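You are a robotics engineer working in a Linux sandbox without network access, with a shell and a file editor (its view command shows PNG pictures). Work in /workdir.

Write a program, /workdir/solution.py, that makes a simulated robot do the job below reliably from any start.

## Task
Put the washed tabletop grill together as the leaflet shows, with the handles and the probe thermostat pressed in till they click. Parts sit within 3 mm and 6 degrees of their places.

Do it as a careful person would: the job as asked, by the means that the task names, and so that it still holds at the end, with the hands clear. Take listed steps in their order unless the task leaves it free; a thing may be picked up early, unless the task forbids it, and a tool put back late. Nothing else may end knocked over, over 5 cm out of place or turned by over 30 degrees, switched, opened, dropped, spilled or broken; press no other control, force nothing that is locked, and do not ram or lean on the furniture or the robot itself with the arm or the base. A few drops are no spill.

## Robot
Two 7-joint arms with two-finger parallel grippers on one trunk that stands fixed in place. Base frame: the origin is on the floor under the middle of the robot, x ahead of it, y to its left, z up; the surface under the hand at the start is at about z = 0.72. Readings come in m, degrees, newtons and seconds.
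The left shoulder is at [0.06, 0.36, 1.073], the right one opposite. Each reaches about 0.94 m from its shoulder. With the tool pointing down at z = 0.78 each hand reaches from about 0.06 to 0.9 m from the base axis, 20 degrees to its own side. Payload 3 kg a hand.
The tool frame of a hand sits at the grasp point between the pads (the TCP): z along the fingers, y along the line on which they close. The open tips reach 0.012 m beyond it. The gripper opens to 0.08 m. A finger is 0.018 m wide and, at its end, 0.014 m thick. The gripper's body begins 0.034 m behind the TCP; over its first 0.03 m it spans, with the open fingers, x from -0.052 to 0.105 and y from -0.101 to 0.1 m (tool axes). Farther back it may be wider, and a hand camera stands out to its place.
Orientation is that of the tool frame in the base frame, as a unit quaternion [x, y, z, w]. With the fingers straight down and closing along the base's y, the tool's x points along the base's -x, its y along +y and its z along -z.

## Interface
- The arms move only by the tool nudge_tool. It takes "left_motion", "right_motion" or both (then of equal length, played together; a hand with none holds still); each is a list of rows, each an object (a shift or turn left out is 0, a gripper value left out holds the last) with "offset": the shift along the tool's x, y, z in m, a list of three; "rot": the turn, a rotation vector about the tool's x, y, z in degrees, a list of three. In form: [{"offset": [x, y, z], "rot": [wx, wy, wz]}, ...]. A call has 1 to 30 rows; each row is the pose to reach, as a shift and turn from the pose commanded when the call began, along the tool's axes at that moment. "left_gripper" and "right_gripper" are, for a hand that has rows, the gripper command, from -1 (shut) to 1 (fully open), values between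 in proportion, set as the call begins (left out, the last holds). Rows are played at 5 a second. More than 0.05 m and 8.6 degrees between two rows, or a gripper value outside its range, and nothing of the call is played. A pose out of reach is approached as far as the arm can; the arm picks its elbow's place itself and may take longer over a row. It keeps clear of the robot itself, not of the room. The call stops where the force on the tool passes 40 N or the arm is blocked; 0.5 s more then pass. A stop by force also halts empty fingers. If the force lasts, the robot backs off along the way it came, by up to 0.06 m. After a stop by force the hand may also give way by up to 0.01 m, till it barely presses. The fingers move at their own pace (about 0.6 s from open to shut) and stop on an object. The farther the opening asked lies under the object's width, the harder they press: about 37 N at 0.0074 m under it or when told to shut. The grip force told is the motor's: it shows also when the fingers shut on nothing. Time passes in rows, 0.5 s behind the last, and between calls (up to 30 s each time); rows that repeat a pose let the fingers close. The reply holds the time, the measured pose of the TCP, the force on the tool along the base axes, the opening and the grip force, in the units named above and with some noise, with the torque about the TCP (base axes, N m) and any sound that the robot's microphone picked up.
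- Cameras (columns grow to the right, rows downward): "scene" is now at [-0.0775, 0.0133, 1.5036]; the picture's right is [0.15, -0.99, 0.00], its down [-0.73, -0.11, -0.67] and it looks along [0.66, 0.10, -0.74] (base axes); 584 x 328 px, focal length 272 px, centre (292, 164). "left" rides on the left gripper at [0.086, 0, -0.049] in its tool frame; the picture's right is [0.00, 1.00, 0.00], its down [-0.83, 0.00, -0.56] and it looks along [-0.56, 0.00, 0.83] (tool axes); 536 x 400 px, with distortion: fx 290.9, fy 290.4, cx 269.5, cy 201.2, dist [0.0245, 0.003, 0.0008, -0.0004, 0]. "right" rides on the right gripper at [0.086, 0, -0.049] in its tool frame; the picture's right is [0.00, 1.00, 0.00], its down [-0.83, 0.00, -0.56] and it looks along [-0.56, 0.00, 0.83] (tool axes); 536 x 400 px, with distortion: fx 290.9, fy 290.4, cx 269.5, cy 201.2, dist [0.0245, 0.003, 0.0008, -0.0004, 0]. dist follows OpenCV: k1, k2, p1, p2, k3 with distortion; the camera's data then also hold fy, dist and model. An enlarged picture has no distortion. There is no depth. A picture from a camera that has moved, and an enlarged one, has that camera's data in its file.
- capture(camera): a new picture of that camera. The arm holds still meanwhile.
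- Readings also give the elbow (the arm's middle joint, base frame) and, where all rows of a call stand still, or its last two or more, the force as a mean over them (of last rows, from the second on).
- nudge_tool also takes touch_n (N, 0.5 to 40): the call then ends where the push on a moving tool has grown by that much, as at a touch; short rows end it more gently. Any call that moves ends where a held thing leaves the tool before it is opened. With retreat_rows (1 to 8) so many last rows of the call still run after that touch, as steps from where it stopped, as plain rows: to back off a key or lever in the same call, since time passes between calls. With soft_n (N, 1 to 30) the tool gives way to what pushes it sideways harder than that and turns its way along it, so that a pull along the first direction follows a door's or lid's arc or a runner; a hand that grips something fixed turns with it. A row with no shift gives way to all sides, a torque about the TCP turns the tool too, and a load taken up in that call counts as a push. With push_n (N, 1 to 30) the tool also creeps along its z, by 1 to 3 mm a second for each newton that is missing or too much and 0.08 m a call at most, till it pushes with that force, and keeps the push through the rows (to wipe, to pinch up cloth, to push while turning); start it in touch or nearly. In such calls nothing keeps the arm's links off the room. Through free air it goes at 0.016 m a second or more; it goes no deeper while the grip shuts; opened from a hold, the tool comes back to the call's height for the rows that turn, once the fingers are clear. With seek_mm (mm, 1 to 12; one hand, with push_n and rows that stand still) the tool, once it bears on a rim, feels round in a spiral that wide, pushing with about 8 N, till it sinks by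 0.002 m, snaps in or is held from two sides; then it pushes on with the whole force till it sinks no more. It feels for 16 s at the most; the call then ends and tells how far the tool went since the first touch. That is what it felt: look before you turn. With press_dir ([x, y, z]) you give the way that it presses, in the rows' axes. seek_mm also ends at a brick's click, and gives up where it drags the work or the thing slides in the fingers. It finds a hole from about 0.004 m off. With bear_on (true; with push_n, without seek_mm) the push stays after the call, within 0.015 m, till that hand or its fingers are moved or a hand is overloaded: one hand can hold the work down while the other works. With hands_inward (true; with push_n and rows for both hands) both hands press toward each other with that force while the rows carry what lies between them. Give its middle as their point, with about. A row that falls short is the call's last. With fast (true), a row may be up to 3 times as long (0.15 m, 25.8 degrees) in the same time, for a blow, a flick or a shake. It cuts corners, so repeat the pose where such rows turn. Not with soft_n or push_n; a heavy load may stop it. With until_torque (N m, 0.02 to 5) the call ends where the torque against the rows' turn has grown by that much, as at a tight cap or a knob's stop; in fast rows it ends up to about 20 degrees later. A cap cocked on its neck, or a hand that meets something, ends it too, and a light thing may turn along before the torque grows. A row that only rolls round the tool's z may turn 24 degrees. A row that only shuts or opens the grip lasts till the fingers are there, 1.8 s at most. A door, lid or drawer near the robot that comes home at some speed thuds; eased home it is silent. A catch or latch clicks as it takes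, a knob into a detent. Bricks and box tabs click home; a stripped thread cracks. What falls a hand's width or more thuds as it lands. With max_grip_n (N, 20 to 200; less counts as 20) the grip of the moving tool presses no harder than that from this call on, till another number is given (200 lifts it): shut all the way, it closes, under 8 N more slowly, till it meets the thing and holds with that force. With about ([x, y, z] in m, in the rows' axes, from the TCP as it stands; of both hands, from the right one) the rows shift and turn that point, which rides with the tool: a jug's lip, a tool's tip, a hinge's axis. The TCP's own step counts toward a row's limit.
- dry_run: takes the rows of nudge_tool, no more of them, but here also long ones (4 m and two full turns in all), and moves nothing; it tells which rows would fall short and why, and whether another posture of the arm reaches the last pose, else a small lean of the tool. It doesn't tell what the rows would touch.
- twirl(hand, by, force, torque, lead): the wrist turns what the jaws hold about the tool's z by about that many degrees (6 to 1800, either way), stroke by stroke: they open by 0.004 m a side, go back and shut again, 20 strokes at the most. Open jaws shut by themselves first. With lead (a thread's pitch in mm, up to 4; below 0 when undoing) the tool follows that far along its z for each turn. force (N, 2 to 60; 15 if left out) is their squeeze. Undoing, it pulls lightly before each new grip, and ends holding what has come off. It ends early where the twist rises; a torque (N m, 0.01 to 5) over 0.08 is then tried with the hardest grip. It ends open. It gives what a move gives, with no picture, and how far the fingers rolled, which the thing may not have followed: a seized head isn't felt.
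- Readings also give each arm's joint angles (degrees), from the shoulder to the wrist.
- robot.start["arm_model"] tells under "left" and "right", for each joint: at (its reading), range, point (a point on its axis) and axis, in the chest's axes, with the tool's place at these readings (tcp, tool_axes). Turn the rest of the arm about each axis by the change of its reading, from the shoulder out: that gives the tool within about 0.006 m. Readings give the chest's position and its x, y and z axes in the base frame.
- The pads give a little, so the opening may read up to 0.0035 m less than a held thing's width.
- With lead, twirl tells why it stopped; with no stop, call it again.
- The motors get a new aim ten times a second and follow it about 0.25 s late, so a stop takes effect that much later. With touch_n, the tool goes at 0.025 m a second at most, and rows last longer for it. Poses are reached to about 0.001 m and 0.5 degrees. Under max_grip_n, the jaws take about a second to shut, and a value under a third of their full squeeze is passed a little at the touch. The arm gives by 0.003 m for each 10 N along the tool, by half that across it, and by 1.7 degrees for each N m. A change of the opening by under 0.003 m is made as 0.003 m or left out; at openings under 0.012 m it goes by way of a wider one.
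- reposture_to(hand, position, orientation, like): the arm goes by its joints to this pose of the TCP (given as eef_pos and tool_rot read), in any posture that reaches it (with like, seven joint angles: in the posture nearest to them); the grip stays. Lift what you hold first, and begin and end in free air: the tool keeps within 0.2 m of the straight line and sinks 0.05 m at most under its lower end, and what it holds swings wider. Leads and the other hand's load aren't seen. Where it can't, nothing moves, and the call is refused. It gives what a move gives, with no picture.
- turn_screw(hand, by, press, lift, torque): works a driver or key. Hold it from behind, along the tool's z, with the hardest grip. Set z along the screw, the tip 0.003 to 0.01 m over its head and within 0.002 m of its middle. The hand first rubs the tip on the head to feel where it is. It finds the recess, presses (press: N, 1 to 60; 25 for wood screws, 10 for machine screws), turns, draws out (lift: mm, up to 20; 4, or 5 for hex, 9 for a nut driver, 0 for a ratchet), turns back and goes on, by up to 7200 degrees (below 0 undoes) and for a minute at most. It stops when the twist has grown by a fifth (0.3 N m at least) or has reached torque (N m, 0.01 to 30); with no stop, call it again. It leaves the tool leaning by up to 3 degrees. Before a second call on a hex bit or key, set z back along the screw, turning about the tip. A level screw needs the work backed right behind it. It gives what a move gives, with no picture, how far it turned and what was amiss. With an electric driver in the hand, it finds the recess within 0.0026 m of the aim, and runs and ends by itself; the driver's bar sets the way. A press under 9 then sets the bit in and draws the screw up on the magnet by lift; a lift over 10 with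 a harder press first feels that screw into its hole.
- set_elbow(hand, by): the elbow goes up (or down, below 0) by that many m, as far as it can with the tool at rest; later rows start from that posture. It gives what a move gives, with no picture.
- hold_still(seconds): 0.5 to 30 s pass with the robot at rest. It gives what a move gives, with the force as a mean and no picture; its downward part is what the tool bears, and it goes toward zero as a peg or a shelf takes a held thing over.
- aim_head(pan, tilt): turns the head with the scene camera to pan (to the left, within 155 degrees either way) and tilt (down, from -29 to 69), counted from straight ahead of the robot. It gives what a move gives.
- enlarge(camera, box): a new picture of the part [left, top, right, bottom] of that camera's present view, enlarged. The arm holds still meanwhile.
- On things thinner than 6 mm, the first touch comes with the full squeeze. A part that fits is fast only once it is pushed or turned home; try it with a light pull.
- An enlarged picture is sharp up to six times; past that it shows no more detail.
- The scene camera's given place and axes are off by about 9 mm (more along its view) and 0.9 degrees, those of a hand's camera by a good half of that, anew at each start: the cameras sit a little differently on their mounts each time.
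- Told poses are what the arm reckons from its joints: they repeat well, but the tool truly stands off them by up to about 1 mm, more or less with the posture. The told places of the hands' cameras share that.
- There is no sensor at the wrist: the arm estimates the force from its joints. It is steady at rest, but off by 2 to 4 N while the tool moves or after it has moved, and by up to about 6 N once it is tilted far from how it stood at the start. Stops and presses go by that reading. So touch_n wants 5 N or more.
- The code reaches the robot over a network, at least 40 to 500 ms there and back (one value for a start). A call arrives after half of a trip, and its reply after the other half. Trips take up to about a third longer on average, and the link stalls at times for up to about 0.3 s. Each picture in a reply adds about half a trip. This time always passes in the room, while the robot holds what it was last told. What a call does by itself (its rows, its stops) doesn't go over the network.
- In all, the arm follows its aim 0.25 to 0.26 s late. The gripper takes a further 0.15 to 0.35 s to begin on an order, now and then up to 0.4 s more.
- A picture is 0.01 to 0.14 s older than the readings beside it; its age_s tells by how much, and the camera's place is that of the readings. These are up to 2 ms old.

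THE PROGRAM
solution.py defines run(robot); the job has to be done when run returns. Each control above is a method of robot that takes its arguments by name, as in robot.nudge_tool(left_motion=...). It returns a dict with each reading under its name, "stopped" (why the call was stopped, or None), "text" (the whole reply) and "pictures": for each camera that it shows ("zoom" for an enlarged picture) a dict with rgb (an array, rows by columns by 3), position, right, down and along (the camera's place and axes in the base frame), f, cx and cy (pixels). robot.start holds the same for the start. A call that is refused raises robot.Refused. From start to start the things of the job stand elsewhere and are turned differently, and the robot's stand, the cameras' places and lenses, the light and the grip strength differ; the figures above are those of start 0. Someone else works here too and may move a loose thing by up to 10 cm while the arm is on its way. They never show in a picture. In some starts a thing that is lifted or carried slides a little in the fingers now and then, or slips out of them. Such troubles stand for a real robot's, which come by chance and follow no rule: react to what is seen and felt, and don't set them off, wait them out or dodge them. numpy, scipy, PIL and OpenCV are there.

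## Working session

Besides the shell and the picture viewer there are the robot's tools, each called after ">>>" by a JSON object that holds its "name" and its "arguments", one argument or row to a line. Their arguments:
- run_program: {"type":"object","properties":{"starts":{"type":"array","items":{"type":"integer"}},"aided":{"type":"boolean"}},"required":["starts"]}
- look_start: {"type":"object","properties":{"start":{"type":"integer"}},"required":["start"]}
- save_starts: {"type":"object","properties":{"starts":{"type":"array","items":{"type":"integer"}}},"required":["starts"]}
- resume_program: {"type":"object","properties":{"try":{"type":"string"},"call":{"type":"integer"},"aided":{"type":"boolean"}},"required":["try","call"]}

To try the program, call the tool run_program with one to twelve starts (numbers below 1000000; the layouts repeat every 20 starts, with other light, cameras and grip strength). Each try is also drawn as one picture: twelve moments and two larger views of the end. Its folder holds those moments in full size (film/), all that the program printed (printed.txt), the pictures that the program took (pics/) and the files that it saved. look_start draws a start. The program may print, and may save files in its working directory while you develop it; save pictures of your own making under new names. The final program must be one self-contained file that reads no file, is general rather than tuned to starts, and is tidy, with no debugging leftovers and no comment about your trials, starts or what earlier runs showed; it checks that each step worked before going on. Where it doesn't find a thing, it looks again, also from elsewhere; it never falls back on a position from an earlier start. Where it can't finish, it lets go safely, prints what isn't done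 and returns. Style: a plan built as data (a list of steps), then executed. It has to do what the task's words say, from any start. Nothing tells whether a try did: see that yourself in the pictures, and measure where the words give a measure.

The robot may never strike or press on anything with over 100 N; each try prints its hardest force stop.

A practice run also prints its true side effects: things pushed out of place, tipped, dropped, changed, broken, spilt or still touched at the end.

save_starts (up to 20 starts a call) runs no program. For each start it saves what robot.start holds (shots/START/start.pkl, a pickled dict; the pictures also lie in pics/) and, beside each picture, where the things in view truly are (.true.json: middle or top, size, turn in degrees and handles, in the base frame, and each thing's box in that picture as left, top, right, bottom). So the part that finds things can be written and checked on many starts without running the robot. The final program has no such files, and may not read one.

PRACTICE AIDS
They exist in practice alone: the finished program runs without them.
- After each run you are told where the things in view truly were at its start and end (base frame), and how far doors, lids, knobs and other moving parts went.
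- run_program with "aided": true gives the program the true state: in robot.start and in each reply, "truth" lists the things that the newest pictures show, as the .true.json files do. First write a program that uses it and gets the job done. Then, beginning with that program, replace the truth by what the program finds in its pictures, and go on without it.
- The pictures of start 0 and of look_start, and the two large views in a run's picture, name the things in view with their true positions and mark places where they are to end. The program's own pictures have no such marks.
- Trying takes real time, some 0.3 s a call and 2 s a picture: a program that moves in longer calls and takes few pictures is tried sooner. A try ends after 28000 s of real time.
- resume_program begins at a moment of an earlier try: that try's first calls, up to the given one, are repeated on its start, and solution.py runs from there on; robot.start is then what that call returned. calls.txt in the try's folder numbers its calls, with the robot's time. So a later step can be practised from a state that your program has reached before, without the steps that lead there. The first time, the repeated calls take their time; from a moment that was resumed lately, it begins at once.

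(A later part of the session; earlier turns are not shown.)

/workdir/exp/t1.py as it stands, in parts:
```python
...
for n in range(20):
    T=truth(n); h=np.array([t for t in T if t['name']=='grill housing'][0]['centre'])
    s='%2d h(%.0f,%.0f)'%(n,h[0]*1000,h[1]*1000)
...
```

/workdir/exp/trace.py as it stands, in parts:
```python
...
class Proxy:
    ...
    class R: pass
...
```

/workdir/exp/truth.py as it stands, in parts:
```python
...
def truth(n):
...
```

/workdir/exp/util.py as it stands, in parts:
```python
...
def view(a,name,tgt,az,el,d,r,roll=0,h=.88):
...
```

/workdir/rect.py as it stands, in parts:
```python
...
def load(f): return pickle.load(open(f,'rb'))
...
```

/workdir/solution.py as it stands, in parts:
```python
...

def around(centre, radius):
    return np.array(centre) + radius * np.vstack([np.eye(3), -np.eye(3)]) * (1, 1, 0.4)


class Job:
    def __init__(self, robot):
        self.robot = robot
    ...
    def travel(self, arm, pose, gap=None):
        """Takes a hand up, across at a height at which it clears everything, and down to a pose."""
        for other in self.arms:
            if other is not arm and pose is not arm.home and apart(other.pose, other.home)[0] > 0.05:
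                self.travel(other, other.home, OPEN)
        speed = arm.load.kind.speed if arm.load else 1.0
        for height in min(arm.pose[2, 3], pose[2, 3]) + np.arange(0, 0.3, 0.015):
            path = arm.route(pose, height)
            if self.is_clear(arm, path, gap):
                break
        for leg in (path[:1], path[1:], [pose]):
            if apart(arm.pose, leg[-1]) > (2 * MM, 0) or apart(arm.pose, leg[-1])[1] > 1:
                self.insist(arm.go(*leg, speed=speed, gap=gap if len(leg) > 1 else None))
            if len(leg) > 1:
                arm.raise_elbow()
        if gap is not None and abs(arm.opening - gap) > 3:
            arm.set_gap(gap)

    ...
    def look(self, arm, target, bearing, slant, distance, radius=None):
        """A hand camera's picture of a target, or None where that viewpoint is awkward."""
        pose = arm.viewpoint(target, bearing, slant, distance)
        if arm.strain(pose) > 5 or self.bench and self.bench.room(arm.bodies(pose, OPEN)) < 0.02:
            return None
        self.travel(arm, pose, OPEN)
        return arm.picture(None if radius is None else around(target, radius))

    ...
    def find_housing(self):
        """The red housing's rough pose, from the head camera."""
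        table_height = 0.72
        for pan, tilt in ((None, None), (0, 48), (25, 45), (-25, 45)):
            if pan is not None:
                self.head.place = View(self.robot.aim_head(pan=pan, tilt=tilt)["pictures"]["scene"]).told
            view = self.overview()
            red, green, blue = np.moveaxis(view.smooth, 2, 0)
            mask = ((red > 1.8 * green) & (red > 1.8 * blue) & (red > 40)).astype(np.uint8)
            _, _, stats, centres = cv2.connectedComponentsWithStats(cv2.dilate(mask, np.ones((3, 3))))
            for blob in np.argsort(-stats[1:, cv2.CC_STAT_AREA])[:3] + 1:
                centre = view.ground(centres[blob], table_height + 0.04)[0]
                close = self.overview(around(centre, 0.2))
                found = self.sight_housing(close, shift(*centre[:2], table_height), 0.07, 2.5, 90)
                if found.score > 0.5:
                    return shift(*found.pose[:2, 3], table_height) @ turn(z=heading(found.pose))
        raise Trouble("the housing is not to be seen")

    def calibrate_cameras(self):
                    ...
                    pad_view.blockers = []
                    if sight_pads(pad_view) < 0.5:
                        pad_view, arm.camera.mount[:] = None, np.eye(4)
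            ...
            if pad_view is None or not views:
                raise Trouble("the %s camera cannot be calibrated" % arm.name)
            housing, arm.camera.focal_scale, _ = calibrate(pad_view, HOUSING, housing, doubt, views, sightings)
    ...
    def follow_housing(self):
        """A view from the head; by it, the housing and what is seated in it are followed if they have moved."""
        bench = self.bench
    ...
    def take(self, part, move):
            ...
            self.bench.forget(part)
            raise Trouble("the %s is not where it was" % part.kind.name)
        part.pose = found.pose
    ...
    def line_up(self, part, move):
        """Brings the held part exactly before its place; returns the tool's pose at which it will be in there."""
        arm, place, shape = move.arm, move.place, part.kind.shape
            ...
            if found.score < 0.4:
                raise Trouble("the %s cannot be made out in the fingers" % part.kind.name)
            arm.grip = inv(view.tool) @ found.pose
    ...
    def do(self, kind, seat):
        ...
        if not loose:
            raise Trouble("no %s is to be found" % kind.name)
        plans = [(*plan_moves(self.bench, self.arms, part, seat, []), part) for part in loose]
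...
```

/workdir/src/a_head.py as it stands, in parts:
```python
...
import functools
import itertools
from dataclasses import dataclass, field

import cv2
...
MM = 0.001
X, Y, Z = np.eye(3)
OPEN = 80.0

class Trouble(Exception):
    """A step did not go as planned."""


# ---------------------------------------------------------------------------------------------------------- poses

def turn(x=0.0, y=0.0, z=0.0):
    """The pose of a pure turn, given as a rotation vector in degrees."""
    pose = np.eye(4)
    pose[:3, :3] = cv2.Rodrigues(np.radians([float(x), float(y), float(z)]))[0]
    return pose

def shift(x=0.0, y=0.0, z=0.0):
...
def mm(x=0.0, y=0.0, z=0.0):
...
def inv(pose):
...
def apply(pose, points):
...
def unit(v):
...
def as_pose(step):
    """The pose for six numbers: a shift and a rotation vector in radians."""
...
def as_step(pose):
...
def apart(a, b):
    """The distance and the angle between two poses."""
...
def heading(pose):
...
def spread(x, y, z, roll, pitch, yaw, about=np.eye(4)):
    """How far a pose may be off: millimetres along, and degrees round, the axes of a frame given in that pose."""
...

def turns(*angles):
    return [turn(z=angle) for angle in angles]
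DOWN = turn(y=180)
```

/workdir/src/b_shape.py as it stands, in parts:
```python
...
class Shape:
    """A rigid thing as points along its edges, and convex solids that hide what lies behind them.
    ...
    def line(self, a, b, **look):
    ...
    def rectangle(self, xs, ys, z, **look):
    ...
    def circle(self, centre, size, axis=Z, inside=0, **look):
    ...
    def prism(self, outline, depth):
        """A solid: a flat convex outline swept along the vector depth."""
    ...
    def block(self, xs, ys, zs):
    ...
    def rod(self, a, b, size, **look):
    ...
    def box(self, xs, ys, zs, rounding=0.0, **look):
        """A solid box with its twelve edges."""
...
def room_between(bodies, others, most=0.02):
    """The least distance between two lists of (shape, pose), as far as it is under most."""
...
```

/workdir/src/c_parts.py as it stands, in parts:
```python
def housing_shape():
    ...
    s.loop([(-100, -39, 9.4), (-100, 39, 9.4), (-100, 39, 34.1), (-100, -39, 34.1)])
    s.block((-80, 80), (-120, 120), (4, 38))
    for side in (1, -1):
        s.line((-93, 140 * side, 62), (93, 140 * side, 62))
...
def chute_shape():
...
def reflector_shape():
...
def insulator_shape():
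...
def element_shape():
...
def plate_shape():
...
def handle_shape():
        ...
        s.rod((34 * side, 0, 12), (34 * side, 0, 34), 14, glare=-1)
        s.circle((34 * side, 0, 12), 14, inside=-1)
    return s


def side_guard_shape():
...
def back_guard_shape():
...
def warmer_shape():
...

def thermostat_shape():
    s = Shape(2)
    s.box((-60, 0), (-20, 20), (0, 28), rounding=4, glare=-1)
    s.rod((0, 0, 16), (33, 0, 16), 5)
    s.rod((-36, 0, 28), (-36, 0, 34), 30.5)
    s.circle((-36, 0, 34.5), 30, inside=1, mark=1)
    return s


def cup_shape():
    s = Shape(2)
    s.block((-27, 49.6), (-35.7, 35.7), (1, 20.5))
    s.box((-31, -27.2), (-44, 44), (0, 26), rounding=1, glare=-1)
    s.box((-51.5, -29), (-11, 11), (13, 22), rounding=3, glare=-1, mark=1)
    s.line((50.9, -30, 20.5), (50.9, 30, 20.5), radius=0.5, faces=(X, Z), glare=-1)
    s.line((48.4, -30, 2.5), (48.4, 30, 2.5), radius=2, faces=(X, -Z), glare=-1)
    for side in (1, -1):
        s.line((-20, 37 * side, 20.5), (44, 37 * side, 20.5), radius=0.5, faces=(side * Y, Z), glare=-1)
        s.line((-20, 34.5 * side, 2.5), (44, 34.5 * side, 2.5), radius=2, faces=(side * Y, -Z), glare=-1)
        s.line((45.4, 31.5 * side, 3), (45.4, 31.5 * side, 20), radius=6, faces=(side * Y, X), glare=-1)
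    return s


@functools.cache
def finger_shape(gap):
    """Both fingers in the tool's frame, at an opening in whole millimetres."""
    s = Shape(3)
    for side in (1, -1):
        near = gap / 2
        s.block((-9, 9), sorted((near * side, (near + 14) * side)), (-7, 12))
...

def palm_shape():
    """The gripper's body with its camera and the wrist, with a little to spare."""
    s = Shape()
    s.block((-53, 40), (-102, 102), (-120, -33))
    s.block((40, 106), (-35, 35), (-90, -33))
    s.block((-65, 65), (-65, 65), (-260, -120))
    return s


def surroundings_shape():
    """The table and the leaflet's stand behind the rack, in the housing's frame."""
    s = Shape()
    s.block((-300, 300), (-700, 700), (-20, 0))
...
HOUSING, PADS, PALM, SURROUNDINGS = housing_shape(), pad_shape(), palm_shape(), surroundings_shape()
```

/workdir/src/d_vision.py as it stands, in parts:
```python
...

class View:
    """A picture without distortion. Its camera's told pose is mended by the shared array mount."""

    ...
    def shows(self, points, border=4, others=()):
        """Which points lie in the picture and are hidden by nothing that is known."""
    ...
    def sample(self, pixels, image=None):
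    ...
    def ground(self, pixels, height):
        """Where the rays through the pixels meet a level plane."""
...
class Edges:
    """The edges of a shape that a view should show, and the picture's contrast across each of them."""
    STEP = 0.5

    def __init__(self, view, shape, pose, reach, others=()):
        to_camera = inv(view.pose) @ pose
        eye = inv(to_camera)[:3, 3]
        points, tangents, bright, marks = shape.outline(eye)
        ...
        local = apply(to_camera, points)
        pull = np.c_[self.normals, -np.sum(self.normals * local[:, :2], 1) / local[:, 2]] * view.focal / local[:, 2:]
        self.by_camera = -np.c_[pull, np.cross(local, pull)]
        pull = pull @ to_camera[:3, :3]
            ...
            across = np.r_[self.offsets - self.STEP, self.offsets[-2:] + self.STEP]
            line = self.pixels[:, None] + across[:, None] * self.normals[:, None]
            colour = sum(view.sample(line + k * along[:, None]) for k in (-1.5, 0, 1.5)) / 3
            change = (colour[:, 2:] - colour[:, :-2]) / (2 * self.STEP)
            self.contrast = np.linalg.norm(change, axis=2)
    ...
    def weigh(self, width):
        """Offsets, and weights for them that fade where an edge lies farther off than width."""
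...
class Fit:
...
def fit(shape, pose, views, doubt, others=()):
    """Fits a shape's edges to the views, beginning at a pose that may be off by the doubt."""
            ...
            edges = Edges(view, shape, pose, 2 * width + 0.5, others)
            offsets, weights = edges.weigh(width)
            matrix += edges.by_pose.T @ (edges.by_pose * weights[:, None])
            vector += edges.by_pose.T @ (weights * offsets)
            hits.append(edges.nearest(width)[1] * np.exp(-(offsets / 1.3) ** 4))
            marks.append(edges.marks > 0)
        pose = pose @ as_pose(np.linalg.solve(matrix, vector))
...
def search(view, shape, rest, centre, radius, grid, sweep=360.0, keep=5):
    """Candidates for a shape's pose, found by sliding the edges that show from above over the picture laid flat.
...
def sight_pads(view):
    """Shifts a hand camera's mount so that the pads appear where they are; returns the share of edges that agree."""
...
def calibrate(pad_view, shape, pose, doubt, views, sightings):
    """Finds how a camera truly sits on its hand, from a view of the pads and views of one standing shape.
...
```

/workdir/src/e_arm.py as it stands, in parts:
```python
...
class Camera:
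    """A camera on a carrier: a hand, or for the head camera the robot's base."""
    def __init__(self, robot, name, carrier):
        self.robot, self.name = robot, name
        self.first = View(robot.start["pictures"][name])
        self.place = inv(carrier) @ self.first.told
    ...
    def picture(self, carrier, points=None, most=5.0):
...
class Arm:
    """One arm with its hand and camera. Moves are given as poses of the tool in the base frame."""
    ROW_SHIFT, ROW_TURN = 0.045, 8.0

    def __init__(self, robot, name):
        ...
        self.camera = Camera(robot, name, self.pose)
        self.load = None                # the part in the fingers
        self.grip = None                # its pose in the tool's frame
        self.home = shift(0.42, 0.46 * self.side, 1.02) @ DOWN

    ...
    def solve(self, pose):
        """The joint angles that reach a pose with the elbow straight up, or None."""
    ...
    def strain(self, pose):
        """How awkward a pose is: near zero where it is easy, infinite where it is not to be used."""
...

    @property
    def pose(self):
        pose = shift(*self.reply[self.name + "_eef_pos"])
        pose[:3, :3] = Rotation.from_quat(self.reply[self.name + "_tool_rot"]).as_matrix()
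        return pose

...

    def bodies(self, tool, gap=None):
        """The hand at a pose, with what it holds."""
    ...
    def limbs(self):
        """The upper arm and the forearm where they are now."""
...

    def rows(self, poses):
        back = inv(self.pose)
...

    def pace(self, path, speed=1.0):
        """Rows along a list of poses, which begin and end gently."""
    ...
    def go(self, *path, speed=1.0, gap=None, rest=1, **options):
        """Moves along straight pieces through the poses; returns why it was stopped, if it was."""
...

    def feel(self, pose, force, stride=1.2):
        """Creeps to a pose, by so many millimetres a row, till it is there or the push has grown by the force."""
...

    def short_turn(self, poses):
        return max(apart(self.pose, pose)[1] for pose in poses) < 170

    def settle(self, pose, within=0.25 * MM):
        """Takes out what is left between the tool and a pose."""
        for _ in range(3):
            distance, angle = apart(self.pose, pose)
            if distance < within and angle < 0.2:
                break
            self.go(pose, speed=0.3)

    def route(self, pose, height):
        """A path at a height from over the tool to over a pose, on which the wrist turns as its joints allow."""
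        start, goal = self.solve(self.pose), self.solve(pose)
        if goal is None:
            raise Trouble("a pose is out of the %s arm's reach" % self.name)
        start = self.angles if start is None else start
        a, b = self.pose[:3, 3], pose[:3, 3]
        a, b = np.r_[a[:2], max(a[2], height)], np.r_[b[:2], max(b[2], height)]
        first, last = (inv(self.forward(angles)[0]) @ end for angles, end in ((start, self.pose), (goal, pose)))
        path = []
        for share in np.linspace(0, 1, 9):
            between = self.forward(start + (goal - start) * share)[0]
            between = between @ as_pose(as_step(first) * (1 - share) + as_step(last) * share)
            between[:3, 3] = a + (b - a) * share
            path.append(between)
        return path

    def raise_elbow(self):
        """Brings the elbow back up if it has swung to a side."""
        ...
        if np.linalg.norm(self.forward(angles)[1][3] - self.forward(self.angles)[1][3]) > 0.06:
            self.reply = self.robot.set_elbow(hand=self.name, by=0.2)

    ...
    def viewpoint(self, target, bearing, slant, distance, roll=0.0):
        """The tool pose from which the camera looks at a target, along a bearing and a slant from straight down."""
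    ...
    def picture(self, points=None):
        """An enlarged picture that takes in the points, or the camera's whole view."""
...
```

View /workdir/tmp/a.png

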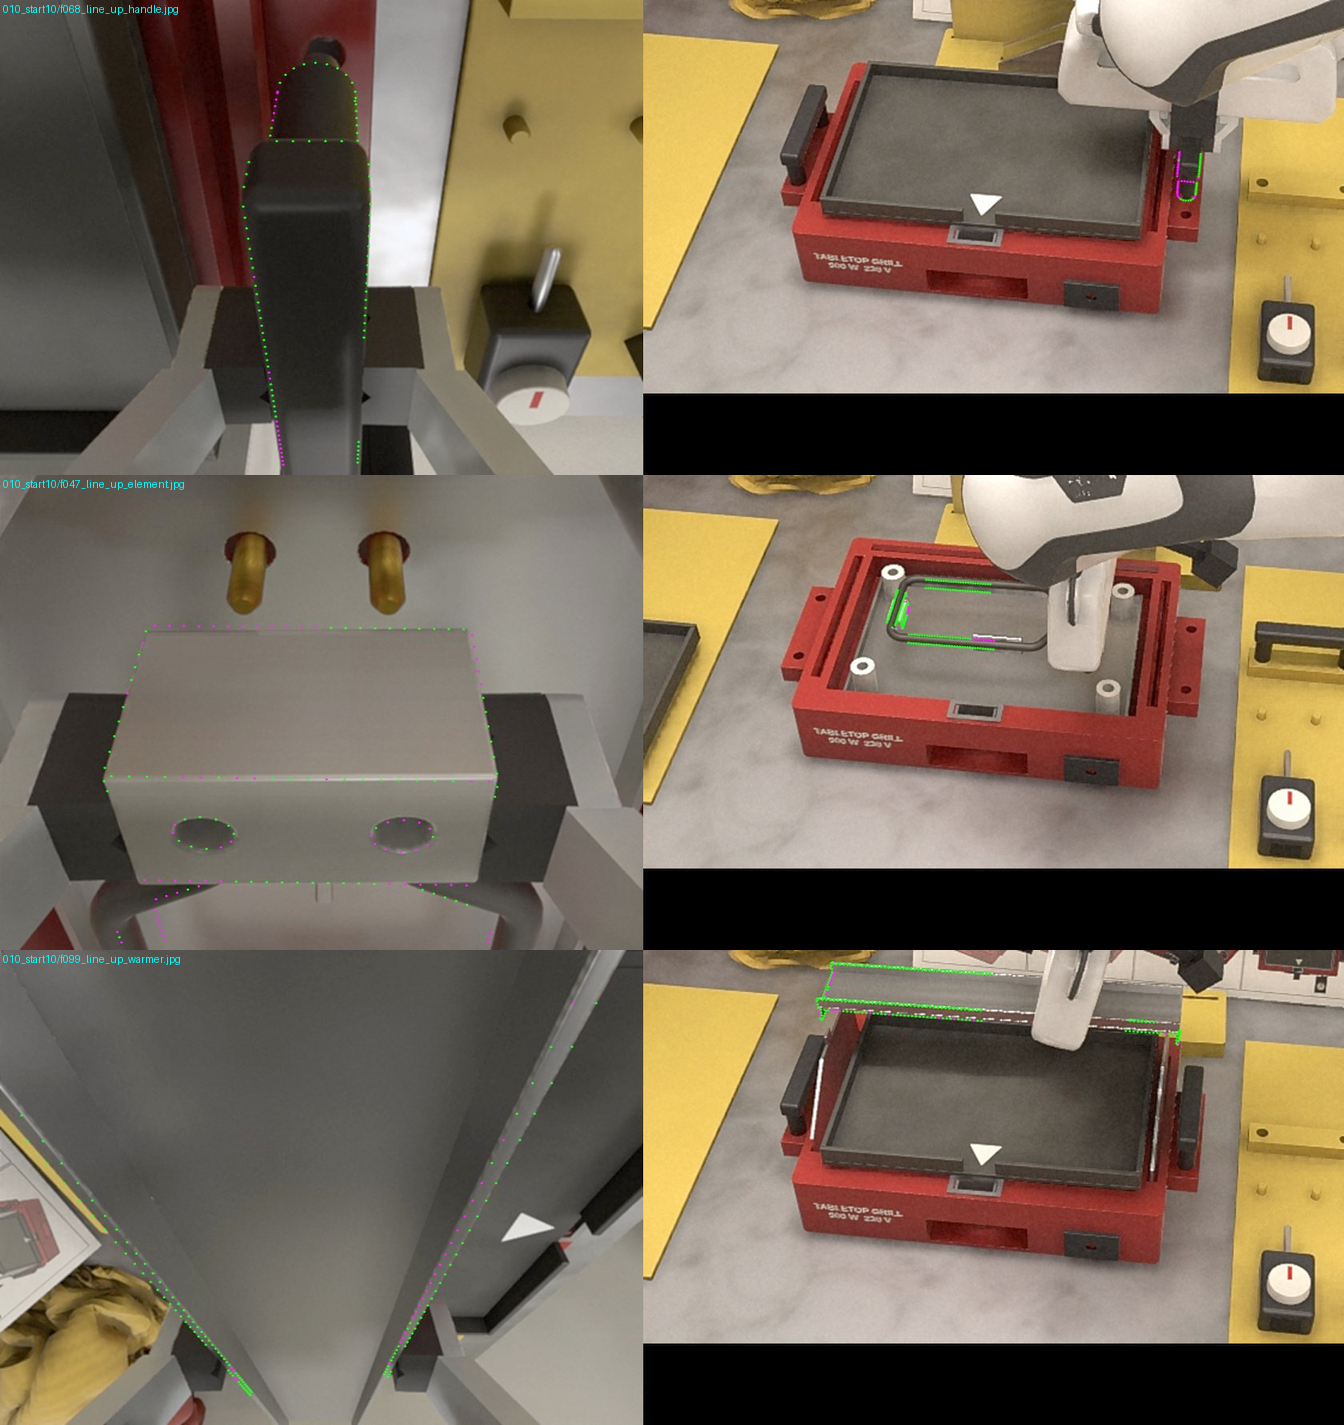

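```bash
cd /workdir && cp -r src tmp/src_v1 && python3 - <<'E'
import re
p='src/d_vision.py'; s=open(p).read()
s=s.replace('''    """The edges of a shape that a view should show, and the picture's contrast across each of them."""
    STEP = 0.5
''','''    """The edges of a shape that a view should show, and the picture's contrast across each of them.

    Offsets are counted in pixels, or in steps of FINEST where the pixels are finer than the shapes are exact.
    """
    STEP, FINEST = 0.5, 0.4 * MM
''')
s=s.replace('''        pull = np.c_[self.normals, -np.sum(self.normals * local[:, :2], 1) / local[:, 2]] * view.focal / local[:, 2:]
''','''        coarse = np.maximum(self.FINEST * view.focal / local[:, 2:], 1)
        pull = np.c_[self.normals, -np.sum(self.normals * local[:, :2], 1) / local[:, 2]]
        pull *= view.focal / local[:, 2:] / coarse
''')
s=s.replace('''            line = self.pixels[:, None] + across[:, None] * self.normals[:, None]
            colour = sum(view.sample(line + k * along[:, None]) for k in (-1.5, 0, 1.5)) / 3
''','''            line = self.pixels[:, None] + across[:, None] * (coarse * self.normals)[:, None]
            colour = sum(view.sample(line + k * (coarse * along)[:, None]) for k in (-1.5, 0, 1.5)) / 3
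''')
s=s.replace('''            offsets, weights = edges.weigh(width)
            matrix += edges.by_pose.T @ (edges.by_pose * weights[:, None])
            vector += edges.by_pose.T @ (weights * offsets)
            hits''','''            offsets, weights = edges.weigh(width)
            weights *= min(1, NEFF / max(edges.count, 1))
            matrix += edges.by_pose.T @ (edges.by_pose * weights[:, None])
            vector += edges.by_pose.T @ (weights * offsets)
            hits''')
s=s.replace('class View:','NEFF=40\nclass View:',1)
open(p,'w').write(s)
p='src/c_parts.py'; s=open(p).read()
a=s.index('def thermostat_shape'); b=s.index('@functools.cache\ndef finger_shape')
s=s[:a]+'''def thermostat_shape():
    s = Shape(2)
    s.box((-60, 0), (-20, 20), (0, 28), rounding=4, glare=-1)
    s.rod((0, 0, 14), (33, 0, 14), 5)
    s.rod((-35.8, 0, 28), (-35.8, 0, 35.7), 30.3, glare=1)
    s.circle((-35.8, 0, 36.2), 29.8, inside=1, mark=1)
    s.rectangle((-35.8, -23.2), (-1.8, 1.8), 36.4, inside=-1, mark=1)
    return s


def cup_shape():
    s = Shape(2)
    s.block((-27, 48.4), (-35.3, 35.3), (0.8, 2.7))
    s.box((-31.4, -27.7), (-44, 44), (0, 26), rounding=0.8, glare=-1)
    s.box((-51.5, -29), (-10.7, 10.7), (14, 22.3), rounding=3, glare=-1, mark=1)
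    s.line((49.5, -30, 19.5), (49.5, 30, 19.5), radius=0.5, faces=(X, Z), glare=-1)
    s.line((48, -30, 2), (48, 30, 2), radius=2, faces=(X, -Z), glare=-1)
    for side in (1, -1):
        s.block((-27, 48.4), sorted((35.2 * side, 35.8 * side)), (2, 19.4))
        s.block(sorted((11.5 + 36.8 * side, 11.5 + 37.3 * side)), (-34, 34), (2, 19.4))
        s.line((-20, 34.9 * side, 19.7), (44, 34.9 * side, 19.7), bright=side * Y)
        s.line((11.5 + 36.5 * side, -30, 19.7), (11.5 + 36.5 * side, 30, 19.7), bright=side * X)
        s.line((-20, 36.5 * side, 19.5), (44, 36.5 * side, 19.5), radius=0.5, faces=(side * Y, Z), glare=-1)
        s.line((-20, 35 * side, 2), (44, 35 * side, 2), radius=2, faces=(side * Y, -Z), glare=-1)
        s.line((44, 31 * side, 3), (44, 31 * side, 19), radius=6, faces=(side * Y, X), glare=-1)
    return s


'''+s[b:]
a=s.index('def palm_shape'); b=s.index('def surroundings_shape')
s=s[:a]+'''def palm_shape():
    """The gripper's body, the box on its one side, the camera on its stalk, and the wrist."""
    s = Shape()
    s.prism([(-20, -101, -33.5), (20, -101, -33.5), (33, -101, -110), (-33, -101, -110)], (0, 202, 0))
    s.block((-53, -20), (-18, 18), (-88, -44.5))
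    s.block((68, 105), (-16, 16), (-88, -48.5))
    s.prism([(25, -7, -90), (70, -7, -62), (70, -7, -85), (25, -7, -112)], (0, 14, 0))
    s.block((-68, 68), (-68, 68), (-260, -107))
    return s


'''+s[b:]
s=s.replace('''    s.block((-80, 80), (-120, 120), (4, 38))
''','''    s.box((-104, -100), (-108, -68), (10, 38))
    s.circle((-104, -88, 24), 8, axis=X)
    s.block((-80, 80), (-120, 120), (4, 38))
''')
s=s.replace('''        s.circle((34 * side, 0, 12), 14, inside=-1)
''','''        s.circle((34 * side, 0, 12), 14, inside=-1)
        s.block((34 * side - 2, 34 * side + 2), (-2, 2), (0, 12))
''')
open(p,'w').write(s)
E
cat > exp/refit.py <<'E'
from dev import *
import dev
KINDS=[v for v in list(vars(dev).values()) if isinstance(v,Kind)]
def rel(A,B): s=as_step(inv(A)@B); return np.r_[s[:3]*1000,np.degrees(s[3:])].round(1)
def shp(n): return HOUSING if n=='housing' else next(k.shape for k in KINDS if k.name==n)
def unpack(p):
    v=View(p); v.tool=p.get('tool'); v.blockers=[]
    for planes,frame,pose in p['blockers']:
        b=Shape(); b.planes,b.frame=planes,frame; v.blockers.append((b,pose))
    return v
def loadfit(f):
    d=pickle.load(open(f,'rb')); d['shape']=shp(d['shape']); d['views']=[unpack(p) for p in d['views']]; d['others']=[(shp(n),p) for n,p in d['others'] if n!='?']; return d
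if __name__=='__main__':
    fs=sorted(glob.glob(sys.argv[1])); R={}
    for f in fs:
        d=loadfit(f); s=f.split('_')[-1][:5]
        for fin,ne,k in eval(sys.argv[2]):
            Edges.FINEST=fin*MM; dev.NEFF=ne
            r=fit(d['shape'],d['pose'],d['views'],d['doubt']*k,d['others']); m=rel(d['pose'],r.pose)
            s+=' | %.2f %s'%(r.score,' '.join('%4.1f'%x for x in m)); R.setdefault((fin,ne,k),[]).append(np.r_[r.score,abs(m)])
        if len(sys.argv)>3: print(s)
    for k,v in R.items(): print(k,np.mean(v,0),np.min(v,0)[0].round(2))
E
OMP_NUM_THREADS=1 ./py exp/refit.py "runs/010_start10/*line_up*.pkl" "[(.01,1e4,1),(.4,1e4,1),(.4,30,1),(.4,30,.4)]" v;  OMP_NUM_THREADS=1 ./py exp/refit.py "runs/010_start*/*take*.pkl" "[(.01,1e4,1),(.4,1e4,1),(.4,30,1),(.6,30,1)]"
```

```text
chute | 0.82  0.2 -0.3 -1.0  0.4 -0.3 -0.0 | 0.92  0.2 -0.3 -1.0  0.4 -0.3 -0.0 | 0.92  0.2 -0.3 -1.0  0.4 -0.3  0.0 | 0.91  0.1 -0.5 -0.9  0.2 -0.1  0.0
refle | 0.84 -0.4  2.1  0.9 -0.2 -0.1 -0.0 | 0.84  0.4  2.3  0.2  0.1 -0.2  0.2 | 0.83  0.3  2.1  0.2  0.1 -0.4  0.0 | 0.67  0.2  0.4  0.1  0.1 -0.3 -0.0
insul | 0.76  0.3 -0.2 -0.7 -0.1 -0.3 -0.0 | 0.82  0.3 -0.2 -0.7 -0.2 -0.2 -0.0 | 0.82  0.2 -0.2 -0.7 -0.2 -0.2  0.0 | 0.82  0.1 -0.1 -0.5 -0.1 -0.2  0.0
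insul | 0.69 -0.3  0.0  0.2  0.1 -0.8 -0.0 | 0.83 -0.2  0.1  0.1  0.3 -0.5  0.0 | 0.84 -0.2  0.1  0.1  0.1 -0.3 -0.0 | 0.81 -0.1  0.0 -0.1  0.0 -0.0  0.0
insul | 0.72 -0.1 -0.3 -0.7 -0.5 -0.6  0.1 | 0.79 -0.0 -0.3 -0.7 -0.5 -0.7  0.1 | 0.79 -0.0 -0.3 -0.7 -0.4 -0.7  0.1 | 0.78 -0.1 -0.2 -0.6 -0.2 -0.5  0.0
insul | 0.87 -0.1 -0.4 -0.1 -0.8 -0.3  0.0 | 0.94 -0.2 -0.3 -0.1 -0.8 -0.3  0.0 | 0.94 -0.2 -0.3 -0.1 -0.7 -0.3  0.0 | 0.93 -0.3 -0.3 -0.1 -0.3 -0.1 -0.0
eleme | 0.71  0.0 -0.4 -0.6 -0.9  0.6 -0.1 | 0.82 -0.1 -0.5 -0.5 -0.7  0.9  0.0 | 0.83 -0.0 -0.4 -0.5 -0.8  0.6 -0.0 | 0.84 -0.0 -0.4 -0.4 -0.8  0.3  0.0
plate | 0.86 -0.7  2.1  0.6  0.0  1.1  0.1 | 0.87 -0.7  2.1  0.6  0.1  1.1  0.2 | 0.87 -0.7  1.8  0.7 -0.0  1.1  0.1 | 0.75 -0.3  0.8  0.8  0.1  0.6 -0.1
handl | 0.65  0.9 -0.2  0.5 -0.1 -2.1  0.3 | 0.84  0.1 -0.3  1.4 -0.4 -1.4  0.3 | 0.83 -0.1 -0.3  1.1 -0.3 -0.9  0.2 | 0.79 -0.2 -0.3  0.5 -0.2  0.1  0.0
handl | 0.57 -2.1 -0.5 -1.1 -0.3  2.3 -0.1 | 0.72 -1.7 -0.5 -0.5 -0.2  1.6 -0.3 | 0.71 -1.2 -0.5 -0.5 -0.2  1.2 -0.3 | 0.67 -0.3 -0.4 -0.2 -0.1  0.2 -0.1
handl | 0.59 -0.1  0.0  0.3  0.1 -0.1 -0.0 | 0.71  0.0 -0.1  0.5  0.1 -0.4 -0.3 | 0.71  0.0 -0.1  0.4  0.1 -0.2 -0.3 | 0.70 -0.0 -0.1  0.1  0.0 -0.0 -0.1
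guard | 0.93  0.6 -0.2 -0.9 -0.1 -1.0  0.1 | 0.96  0.7 -0.1 -1.0 -0.1 -0.9  0.2 | 0.96  0.8 -0.1 -1.0 -0.1 -1.0  0.2 | 0.95  0.8 -0.2 -0.7 -0.1 -0.8  0.1
guard | 0.94 -0.2 -0.2 -3.1 -0.1 -1.7  0.0 | 0.97  0.1 -0.3 -3.2 -0.2 -1.7 -0.0 | 0.96  0.6 -0.3 -3.0 -0.2 -2.1  0.0 | 0.91  0.3 -0.2 -0.2 -0.1 -0.3  0.0
guard | 0.94 -1.7  0.6 -1.5  0.5 -0.5  0.1 | 0.93 -1.9  0.4 -1.0  0.4 -0.3 -0.1 | 0.94 -2.1 -0.1 -0.2 -0.0  0.1 -0.3 | 0.82 -1.6 -0.1  0.1 -0.1  0.6 -0.2
warme | 0.75  0.3  0.5 -0.4  0.3 -0.3  0.5 | 0.79  0.3  0.5 -0.5  0.3 -0.4  0.6 | 0.77  0.2  0.4 -0.6  0.4 -0.2  0.4 | 0.73  0.1  0.2 -0.6  0.4 -0.0  0.3
(0.01, 10000.0, 1) [0.78 0.53 0.53 0.84 0.3  0.81 0.09] 0.57
(0.4, 10000.0, 1) [0.85 0.46 0.55 0.8  0.32 0.73 0.15] 0.71
(0.4, 30, 1) [0.85 0.45 0.49 0.72 0.27 0.64 0.13] 0.71
(0.4, 30, 0.4) [0.81 0.3  0.28 0.39 0.19 0.27 0.06] 0.67
(0.01, 10000.0, 1) [0.87 0.93 0.79 0.66 0.48 0.49 0.08] 0.66
(0.4, 10000.0, 1) [0.91 0.89 0.89 0.51 0.42 0.45 0.08] 0.75
(0.4, 30, 1) [0.88 0.71 0.56 0.18 0.26 0.16 0.07] 0.49
(0.6, 30, 1) [0.91 0.7  0.56 0.15 0.2  0.13 0.06] 0.51
```

```bash
cd /workdir && python3 - <<'E'
p='src/d_vision.py'; s=open(p).read()
s=s.replace('NEFF=40\n','').replace('NEFF /','100 /')
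open(p,'w').write(s)

p='src/e_arm.py'; s=open(p).read()
s=s.replace('''        self.load = None                # the part in the fingers
        self.grip = None                # its pose in the tool's frame
''','''        self.aim = None                 # the commanded pose, while the tool is pressed away from it
        self.load = None                # the part in the fingers
        self.grip = None                # its pose in the tool's frame
        self.clicked = False
''')
a=s.index('    def rows(self, poses):'); b=s.index('    def pace(self')
s=s[:a]+'''    def note(self, reply):
        """Takes in the reply to a move; returns why the move was stopped, if it was."""
        self.reply, self.aim = reply, None
        self.clicked |= bool(re.search(r"heard:.*(snap|click)", reply["text"]))
        if self.load:
            self.load.pose = self.pose @ self.grip
            if "left the tool" in (reply["stopped"] or ""):
                part, self.load = self.load, None
                raise Lost(part, "slipped out of the fingers")
        return reply["stopped"]

    def play(self, poses, gap=None, **options):
        """Plays one call of rows; returns why it was stopped, if it was."""
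        back = inv(self.pose if self.aim is None else self.aim)
        steps = [as_step(back @ pose) for pose in poses]
        options[self.name + "_motion"] = [{"offset": s[:3].tolist(), "rot": np.degrees(s[3:]).tolist()} for s in steps]
        if gap is not None:
            options[self.name + "_gripper"] = float(np.clip(2 * gap / OPEN - 1, -1, 1))
        stopped = self.note(self.robot.nudge_tool(**options))
        pressed = np.linalg.norm(self.force) > 9 and apart(self.pose, poses[-1])[0] < 0.015
        if pressed and not stopped and "push_n" not in options:
            self.aim = poses[-1]
        return stopped

'''+s[b:]
a=s.index('    def feel(self'); b=s.index('    def route(self')
s=s[:a]+'''    def short_turn(self, poses):
        return max(apart(self.pose, pose)[1] for pose in poses) < 170

    def move(self, *path, **options):
        """Like go, for a way that has to be free."""
        stopped = self.go(*path, **options)
        if stopped:
            raise Trouble("the %s hand could not go on (%s)" % (self.name, stopped))

    def settle(self, pose):
        """Goes gently to a pose, and once more if the joints have stuck short of it."""
        for _ in range(2):
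            self.move(pose, speed=0.3)
            distance, angle = apart(self.pose, pose)
            if distance < 1 * MM and angle < 0.6:
                break

    def feel(self, pose, force, stride=1.2):
        """Creeps to a pose, by so many millimetres a row, till it is there or the push has grown by the force."""
        return self.go(pose, speed=stride * MM / self.ROW_SHIFT, touch_n=force)

    def seek(self, direction, force):
        """Feels round for the opening that the held part has missed, and pushes it in."""
        self.play([self.pose] * 3, push_n=force, seek_mm=4, press_dir=(direction @ self.pose[:3, :3]).tolist())

    def set_gap(self, gap):
        self.play([self.pose] * 4, gap)

'''+s[b:]
s=s.replace('''            self.reply = self.robot.set_elbow(hand=self.name, by=0.2)''','''            self.note(self.robot.set_elbow(hand=self.name, by=0.2))''')
s=s.replace('''    def bodies(self, tool, gap=None):''','''    @property
    def squeezes(self):
        return self.reply[self.name + "_gripper_force"] > 5

    def bodies(self, tool, gap=None):''')
s=s.replace('''    ROW_SHIFT, ROW_TURN = 0.045, 8.0''','''    ROW_SHIFT, ROW_TURN = 0.044, 7.8''')
open(p,'w').write(s)

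p='src/a_head.py'; s=open(p).read()
s=s.replace('import itertools\n','import itertools\nimport re\n')
s=s.replace('''    """A step did not go as planned."""
''','''    """A step did not go as planned."""


class Lost(Trouble):
    """A part is not where it should be."""

    def __init__(self, part, how):
        super().__init__("the %s %s" % (part.kind.name, how))
        self.part = part
''')
s=s.replace('''def turns(*angles):''','''def around(centre, radius):
    """Points that span the room round a centre."""
    return np.array(centre) + radius * np.vstack([np.eye(3), -np.eye(3)]) * (1, 1, 0.4)


def turns(*angles):''')
open(p,'w').write(s)
E
cat > src/f_kinds.py <<'E'
# ---------------------------------------------------------------------------------------------------------- kinds

@dataclass(eq=False)
class Hold:
    """The tool's pose in a part's frame, the part's width there, and how wide the hand opens round it."""
    pose: np.ndarray
    width: float
    opening: int
    cost: float


def holds(point, yaws, width, opening, tilts=(0,), roll=0, cost=0.0):
    """Holds at a point. At yaw 0 the fingers close along the part's y; a tilt above 0 raises the camera."""
    return [Hold(mm(*point) @ turn(z=yaw) @ DOWN @ turn(x=roll) @ turn(y=tilt), width, opening,
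                 cost + abs(tilt - tilts[0]) / 12) for yaw, tilt in itertools.product(yaws, tilts)]


@dataclass(eq=False)
class Kind:
    name: str
    shape: Shape
    holds: list
    tone: tuple                                                 # least and most brightness, and most colour
    grid: float                                                 # the step at which pictures are searched, mm
    count: int = 1
    twins: list = field(default_factory=lambda: turns(0))       # turns after which it is the same
    rests: list = field(default_factory=lambda: [np.eye(4)])    # how it may lie on a level top
    slack: tuple = (0,)                                         # angles by which the closing fingers may right it
    reach_down: float = 0.0                                     # how far past the hold the tips feel for it, mm
    speed: float = 1.0


DARK, GREY, WHITE, MIRROR = (0.15, 0.7, 0.55), (0.35, 1.7, 0.52), (0.72, 3.0, 0.5), (0.15, 1.1, 1.0)
TILTS, WIDE_TILTS = (0, 15, -15), (0, 15, -15, 30, -30)
HALF_TURN = turns(0, 180)
IN_RACK = [turn(x=3), turn(x=-3)]
SLACK, GUARD_SLACK = (0, 6, -6, 11, -11), (0, 4, -4, 8, -8, 12, -12, 16, -16, 20, -20)

CHUTE = Kind(
    "grease chute", chute_shape(),
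    holds((0, 0, 30), [90], 18, 28, WIDE_TILTS) + holds((0, 0, 30), [0], 40, 48, WIDE_TILTS, cost=1),
    GREY, 1.0, twins=HALF_TURN)
REFLECTOR = Kind(
    "heat reflector", reflector_shape(), holds((0, 0, 17), [90, -90], 3, 20, TILTS), GREY, 2.0, slack=SLACK, speed=0.7)
INSULATOR = Kind(
    "insulator", insulator_shape(),
    holds((0, 0, 28), [0], 18, 26, TILTS) + holds((0, 0, 29.5), [0], 18, 26, (30, -30), cost=3)
    + holds((-5, 0, 21), [0], 18, 30, [-47], cost=3) + holds((0, -10, 13), [0], 26, 36, roll=-90, cost=2),
    WHITE, 1.0, count=4, rests=[np.eye(4), mm(z=9) @ turn(y=90)],
    twins=[yaw @ end for yaw in turns(*range(0, 360, 15)) for end in (np.eye(4), mm(z=26) @ turn(x=180))])
ELEMENT = Kind(
    "heating element", element_shape(),
    holds((0, 0, 17), [90, -90], 44, 54, TILTS) + holds((30.3, 90, 16), [90, -90], 6.6, 18, TILTS, cost=8)
    + holds((-34.1, 90, 16), [90, -90], 6.6, 18, TILTS, cost=8),
    DARK, 1.5, slack=SLACK, speed=0.7)
PLATE = Kind(
    "cooking plate", plate_shape(),
    holds((80, 0, 24.7), [-90], 5.5, 14, roll=12) + holds((80, 0, 24.7), [90], 5.5, 14, roll=-12),
    DARK, 2.5, reach_down=7, speed=0.5)
HANDLE = Kind(
    "carrying handle", handle_shape(), holds((0, 0, 42), [0], 16, 26, TILTS), DARK, 1.5, count=2, twins=HALF_TURN)
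SIDE_GUARD = Kind(
    "sloped splash guard", side_guard_shape(),
    holds((25, 0, 61), [0, 180], 2, 10, WIDE_TILTS) + holds((-10, 0, 60), [0, 180], 2, 10, WIDE_TILTS, cost=1),
    MIRROR, 1.5, count=2, rests=IN_RACK, slack=GUARD_SLACK, speed=0.8)
BACK_GUARD = Kind(
    "long splash guard", back_guard_shape(), holds((0, 0, 69), [0], 2, 10, WIDE_TILTS),
    MIRROR, 2.0, twins=HALF_TURN, rests=IN_RACK, slack=GUARD_SLACK, speed=0.8)
WARMER = Kind(
    "bun warmer", warmer_shape(),
    holds((0, 0, 18), [90], 46, 54, WIDE_TILTS) + holds((0, 45, 18), [90, -90], 46, 54, WIDE_TILTS, cost=3)
    + holds((0, 85, 18), [90, -90], 46, 54, WIDE_TILTS, cost=9),
    GREY, 2.0, twins=HALF_TURN, slack=SLACK, speed=0.8)
THERMOSTAT = Kind(
    "probe thermostat", thermostat_shape(),
    holds((-36, 0, 18), [180], 40, 52, (20, 10, 0, 30)) + holds((-40, 0, 18), [0], 40, 52, (0, -15), cost=3),
    GREY, 1.5)
CUP = Kind(
    "grease cup", cup_shape(),
    holds((-46, 0, 20), [180], 21.5, 34, (25, 12, 35)) + holds((-43.5, 0, 22), [180], 21.5, 34, cost=3)
    + holds((-46, 0, 22), [0], 21.5, 34, (-22, 0), cost=4),
    DARK, 2.0)


E
cat > src/g_bench.py <<'E'
# ---------------------------------------------------------------------------------------------------------- bench

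@dataclass(eq=False)
class Place:
    """Where a part may be put, in the housing's frame."""
    pose: np.ndarray
    clear: tuple = (0, 0, 25)       # the shift by which the part is clear of that place, mm
    drop: float = 0.0               # how far above it the fingers let go, mm
    guided: float = 3.0             # how far before it the part is already guided, mm
    clicks: bool = False


@dataclass(eq=False)
class Part:
    kind: Kind
    pose: np.ndarray
    place: Place = None             # where it was last put
    seated: bool = False

    @property
    def body(self):
        return self.kind.shape, self.pose

    @property
    def middle(self):
        return apply(self.pose, self.kind.shape.middle)


def upright_at(shape, pose):
    """The base's axes at a shape's middle, in the shape's own frame."""
    return inv(pose) @ shift(*apply(pose, shape.middle))


def has_tone(kind, pose, views, others):
    """Whether a place in the views is about as bright, and as grey, as the kind."""
    colours = []
    for view in views:
        points = apply(pose, kind.shape.filling)
        points = points[view.shows(points, others=others)]
        if len(points):
            colours += list(view.colours(points) / view.usual)
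    if not colours:
        return False
    colour, (darkest, brightest, most_coloured) = np.median(colours, 0), kind.tone
    return darkest < colour.mean() < brightest and np.ptp(colour) / max(colour.max(), 0.5) < most_coloured


class Bench:
    """What is known of the table: where the housing stands and where the parts are."""

    def __init__(self, housing):
        self.housing = housing
        self.table = housing        # where the housing stood at first
        self.parts = []
        self.lost = []              # parts that are to be looked for near where they were last known
        self.misses = []            # the kind, spot, arm and hold of each grasp that failed

    def bodies(self, but=None):
        return [(HOUSING, self.housing)] + [part.body for part in self.parts if part is not but]

    def room(self, bodies, but=None, most=0.02):
        return room_between(bodies, self.bodies(but) + [(SURROUNDINGS, self.table)], most)

    def missing(self, kind):
        return kind.count - sum(part.kind is kind for part in self.parts)

    def loose(self, kind):
        return [part for part in self.parts if part.kind is kind and not part.seated]

    def lose(self, part):
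        self.parts.remove(part)
        self.lost.append(part)

    def misses_at(self, part):
        """The arms and holds with which grasps have failed where a part is taken to be."""
        return [(arm, hold) for kind, spot, arm, hold in self.misses
                if kind is part.kind and np.linalg.norm(spot - part.middle) < 12 * MM]

    def plausible(self, kind, pose, views):
        middle = apply(pose, kind.shape.middle)
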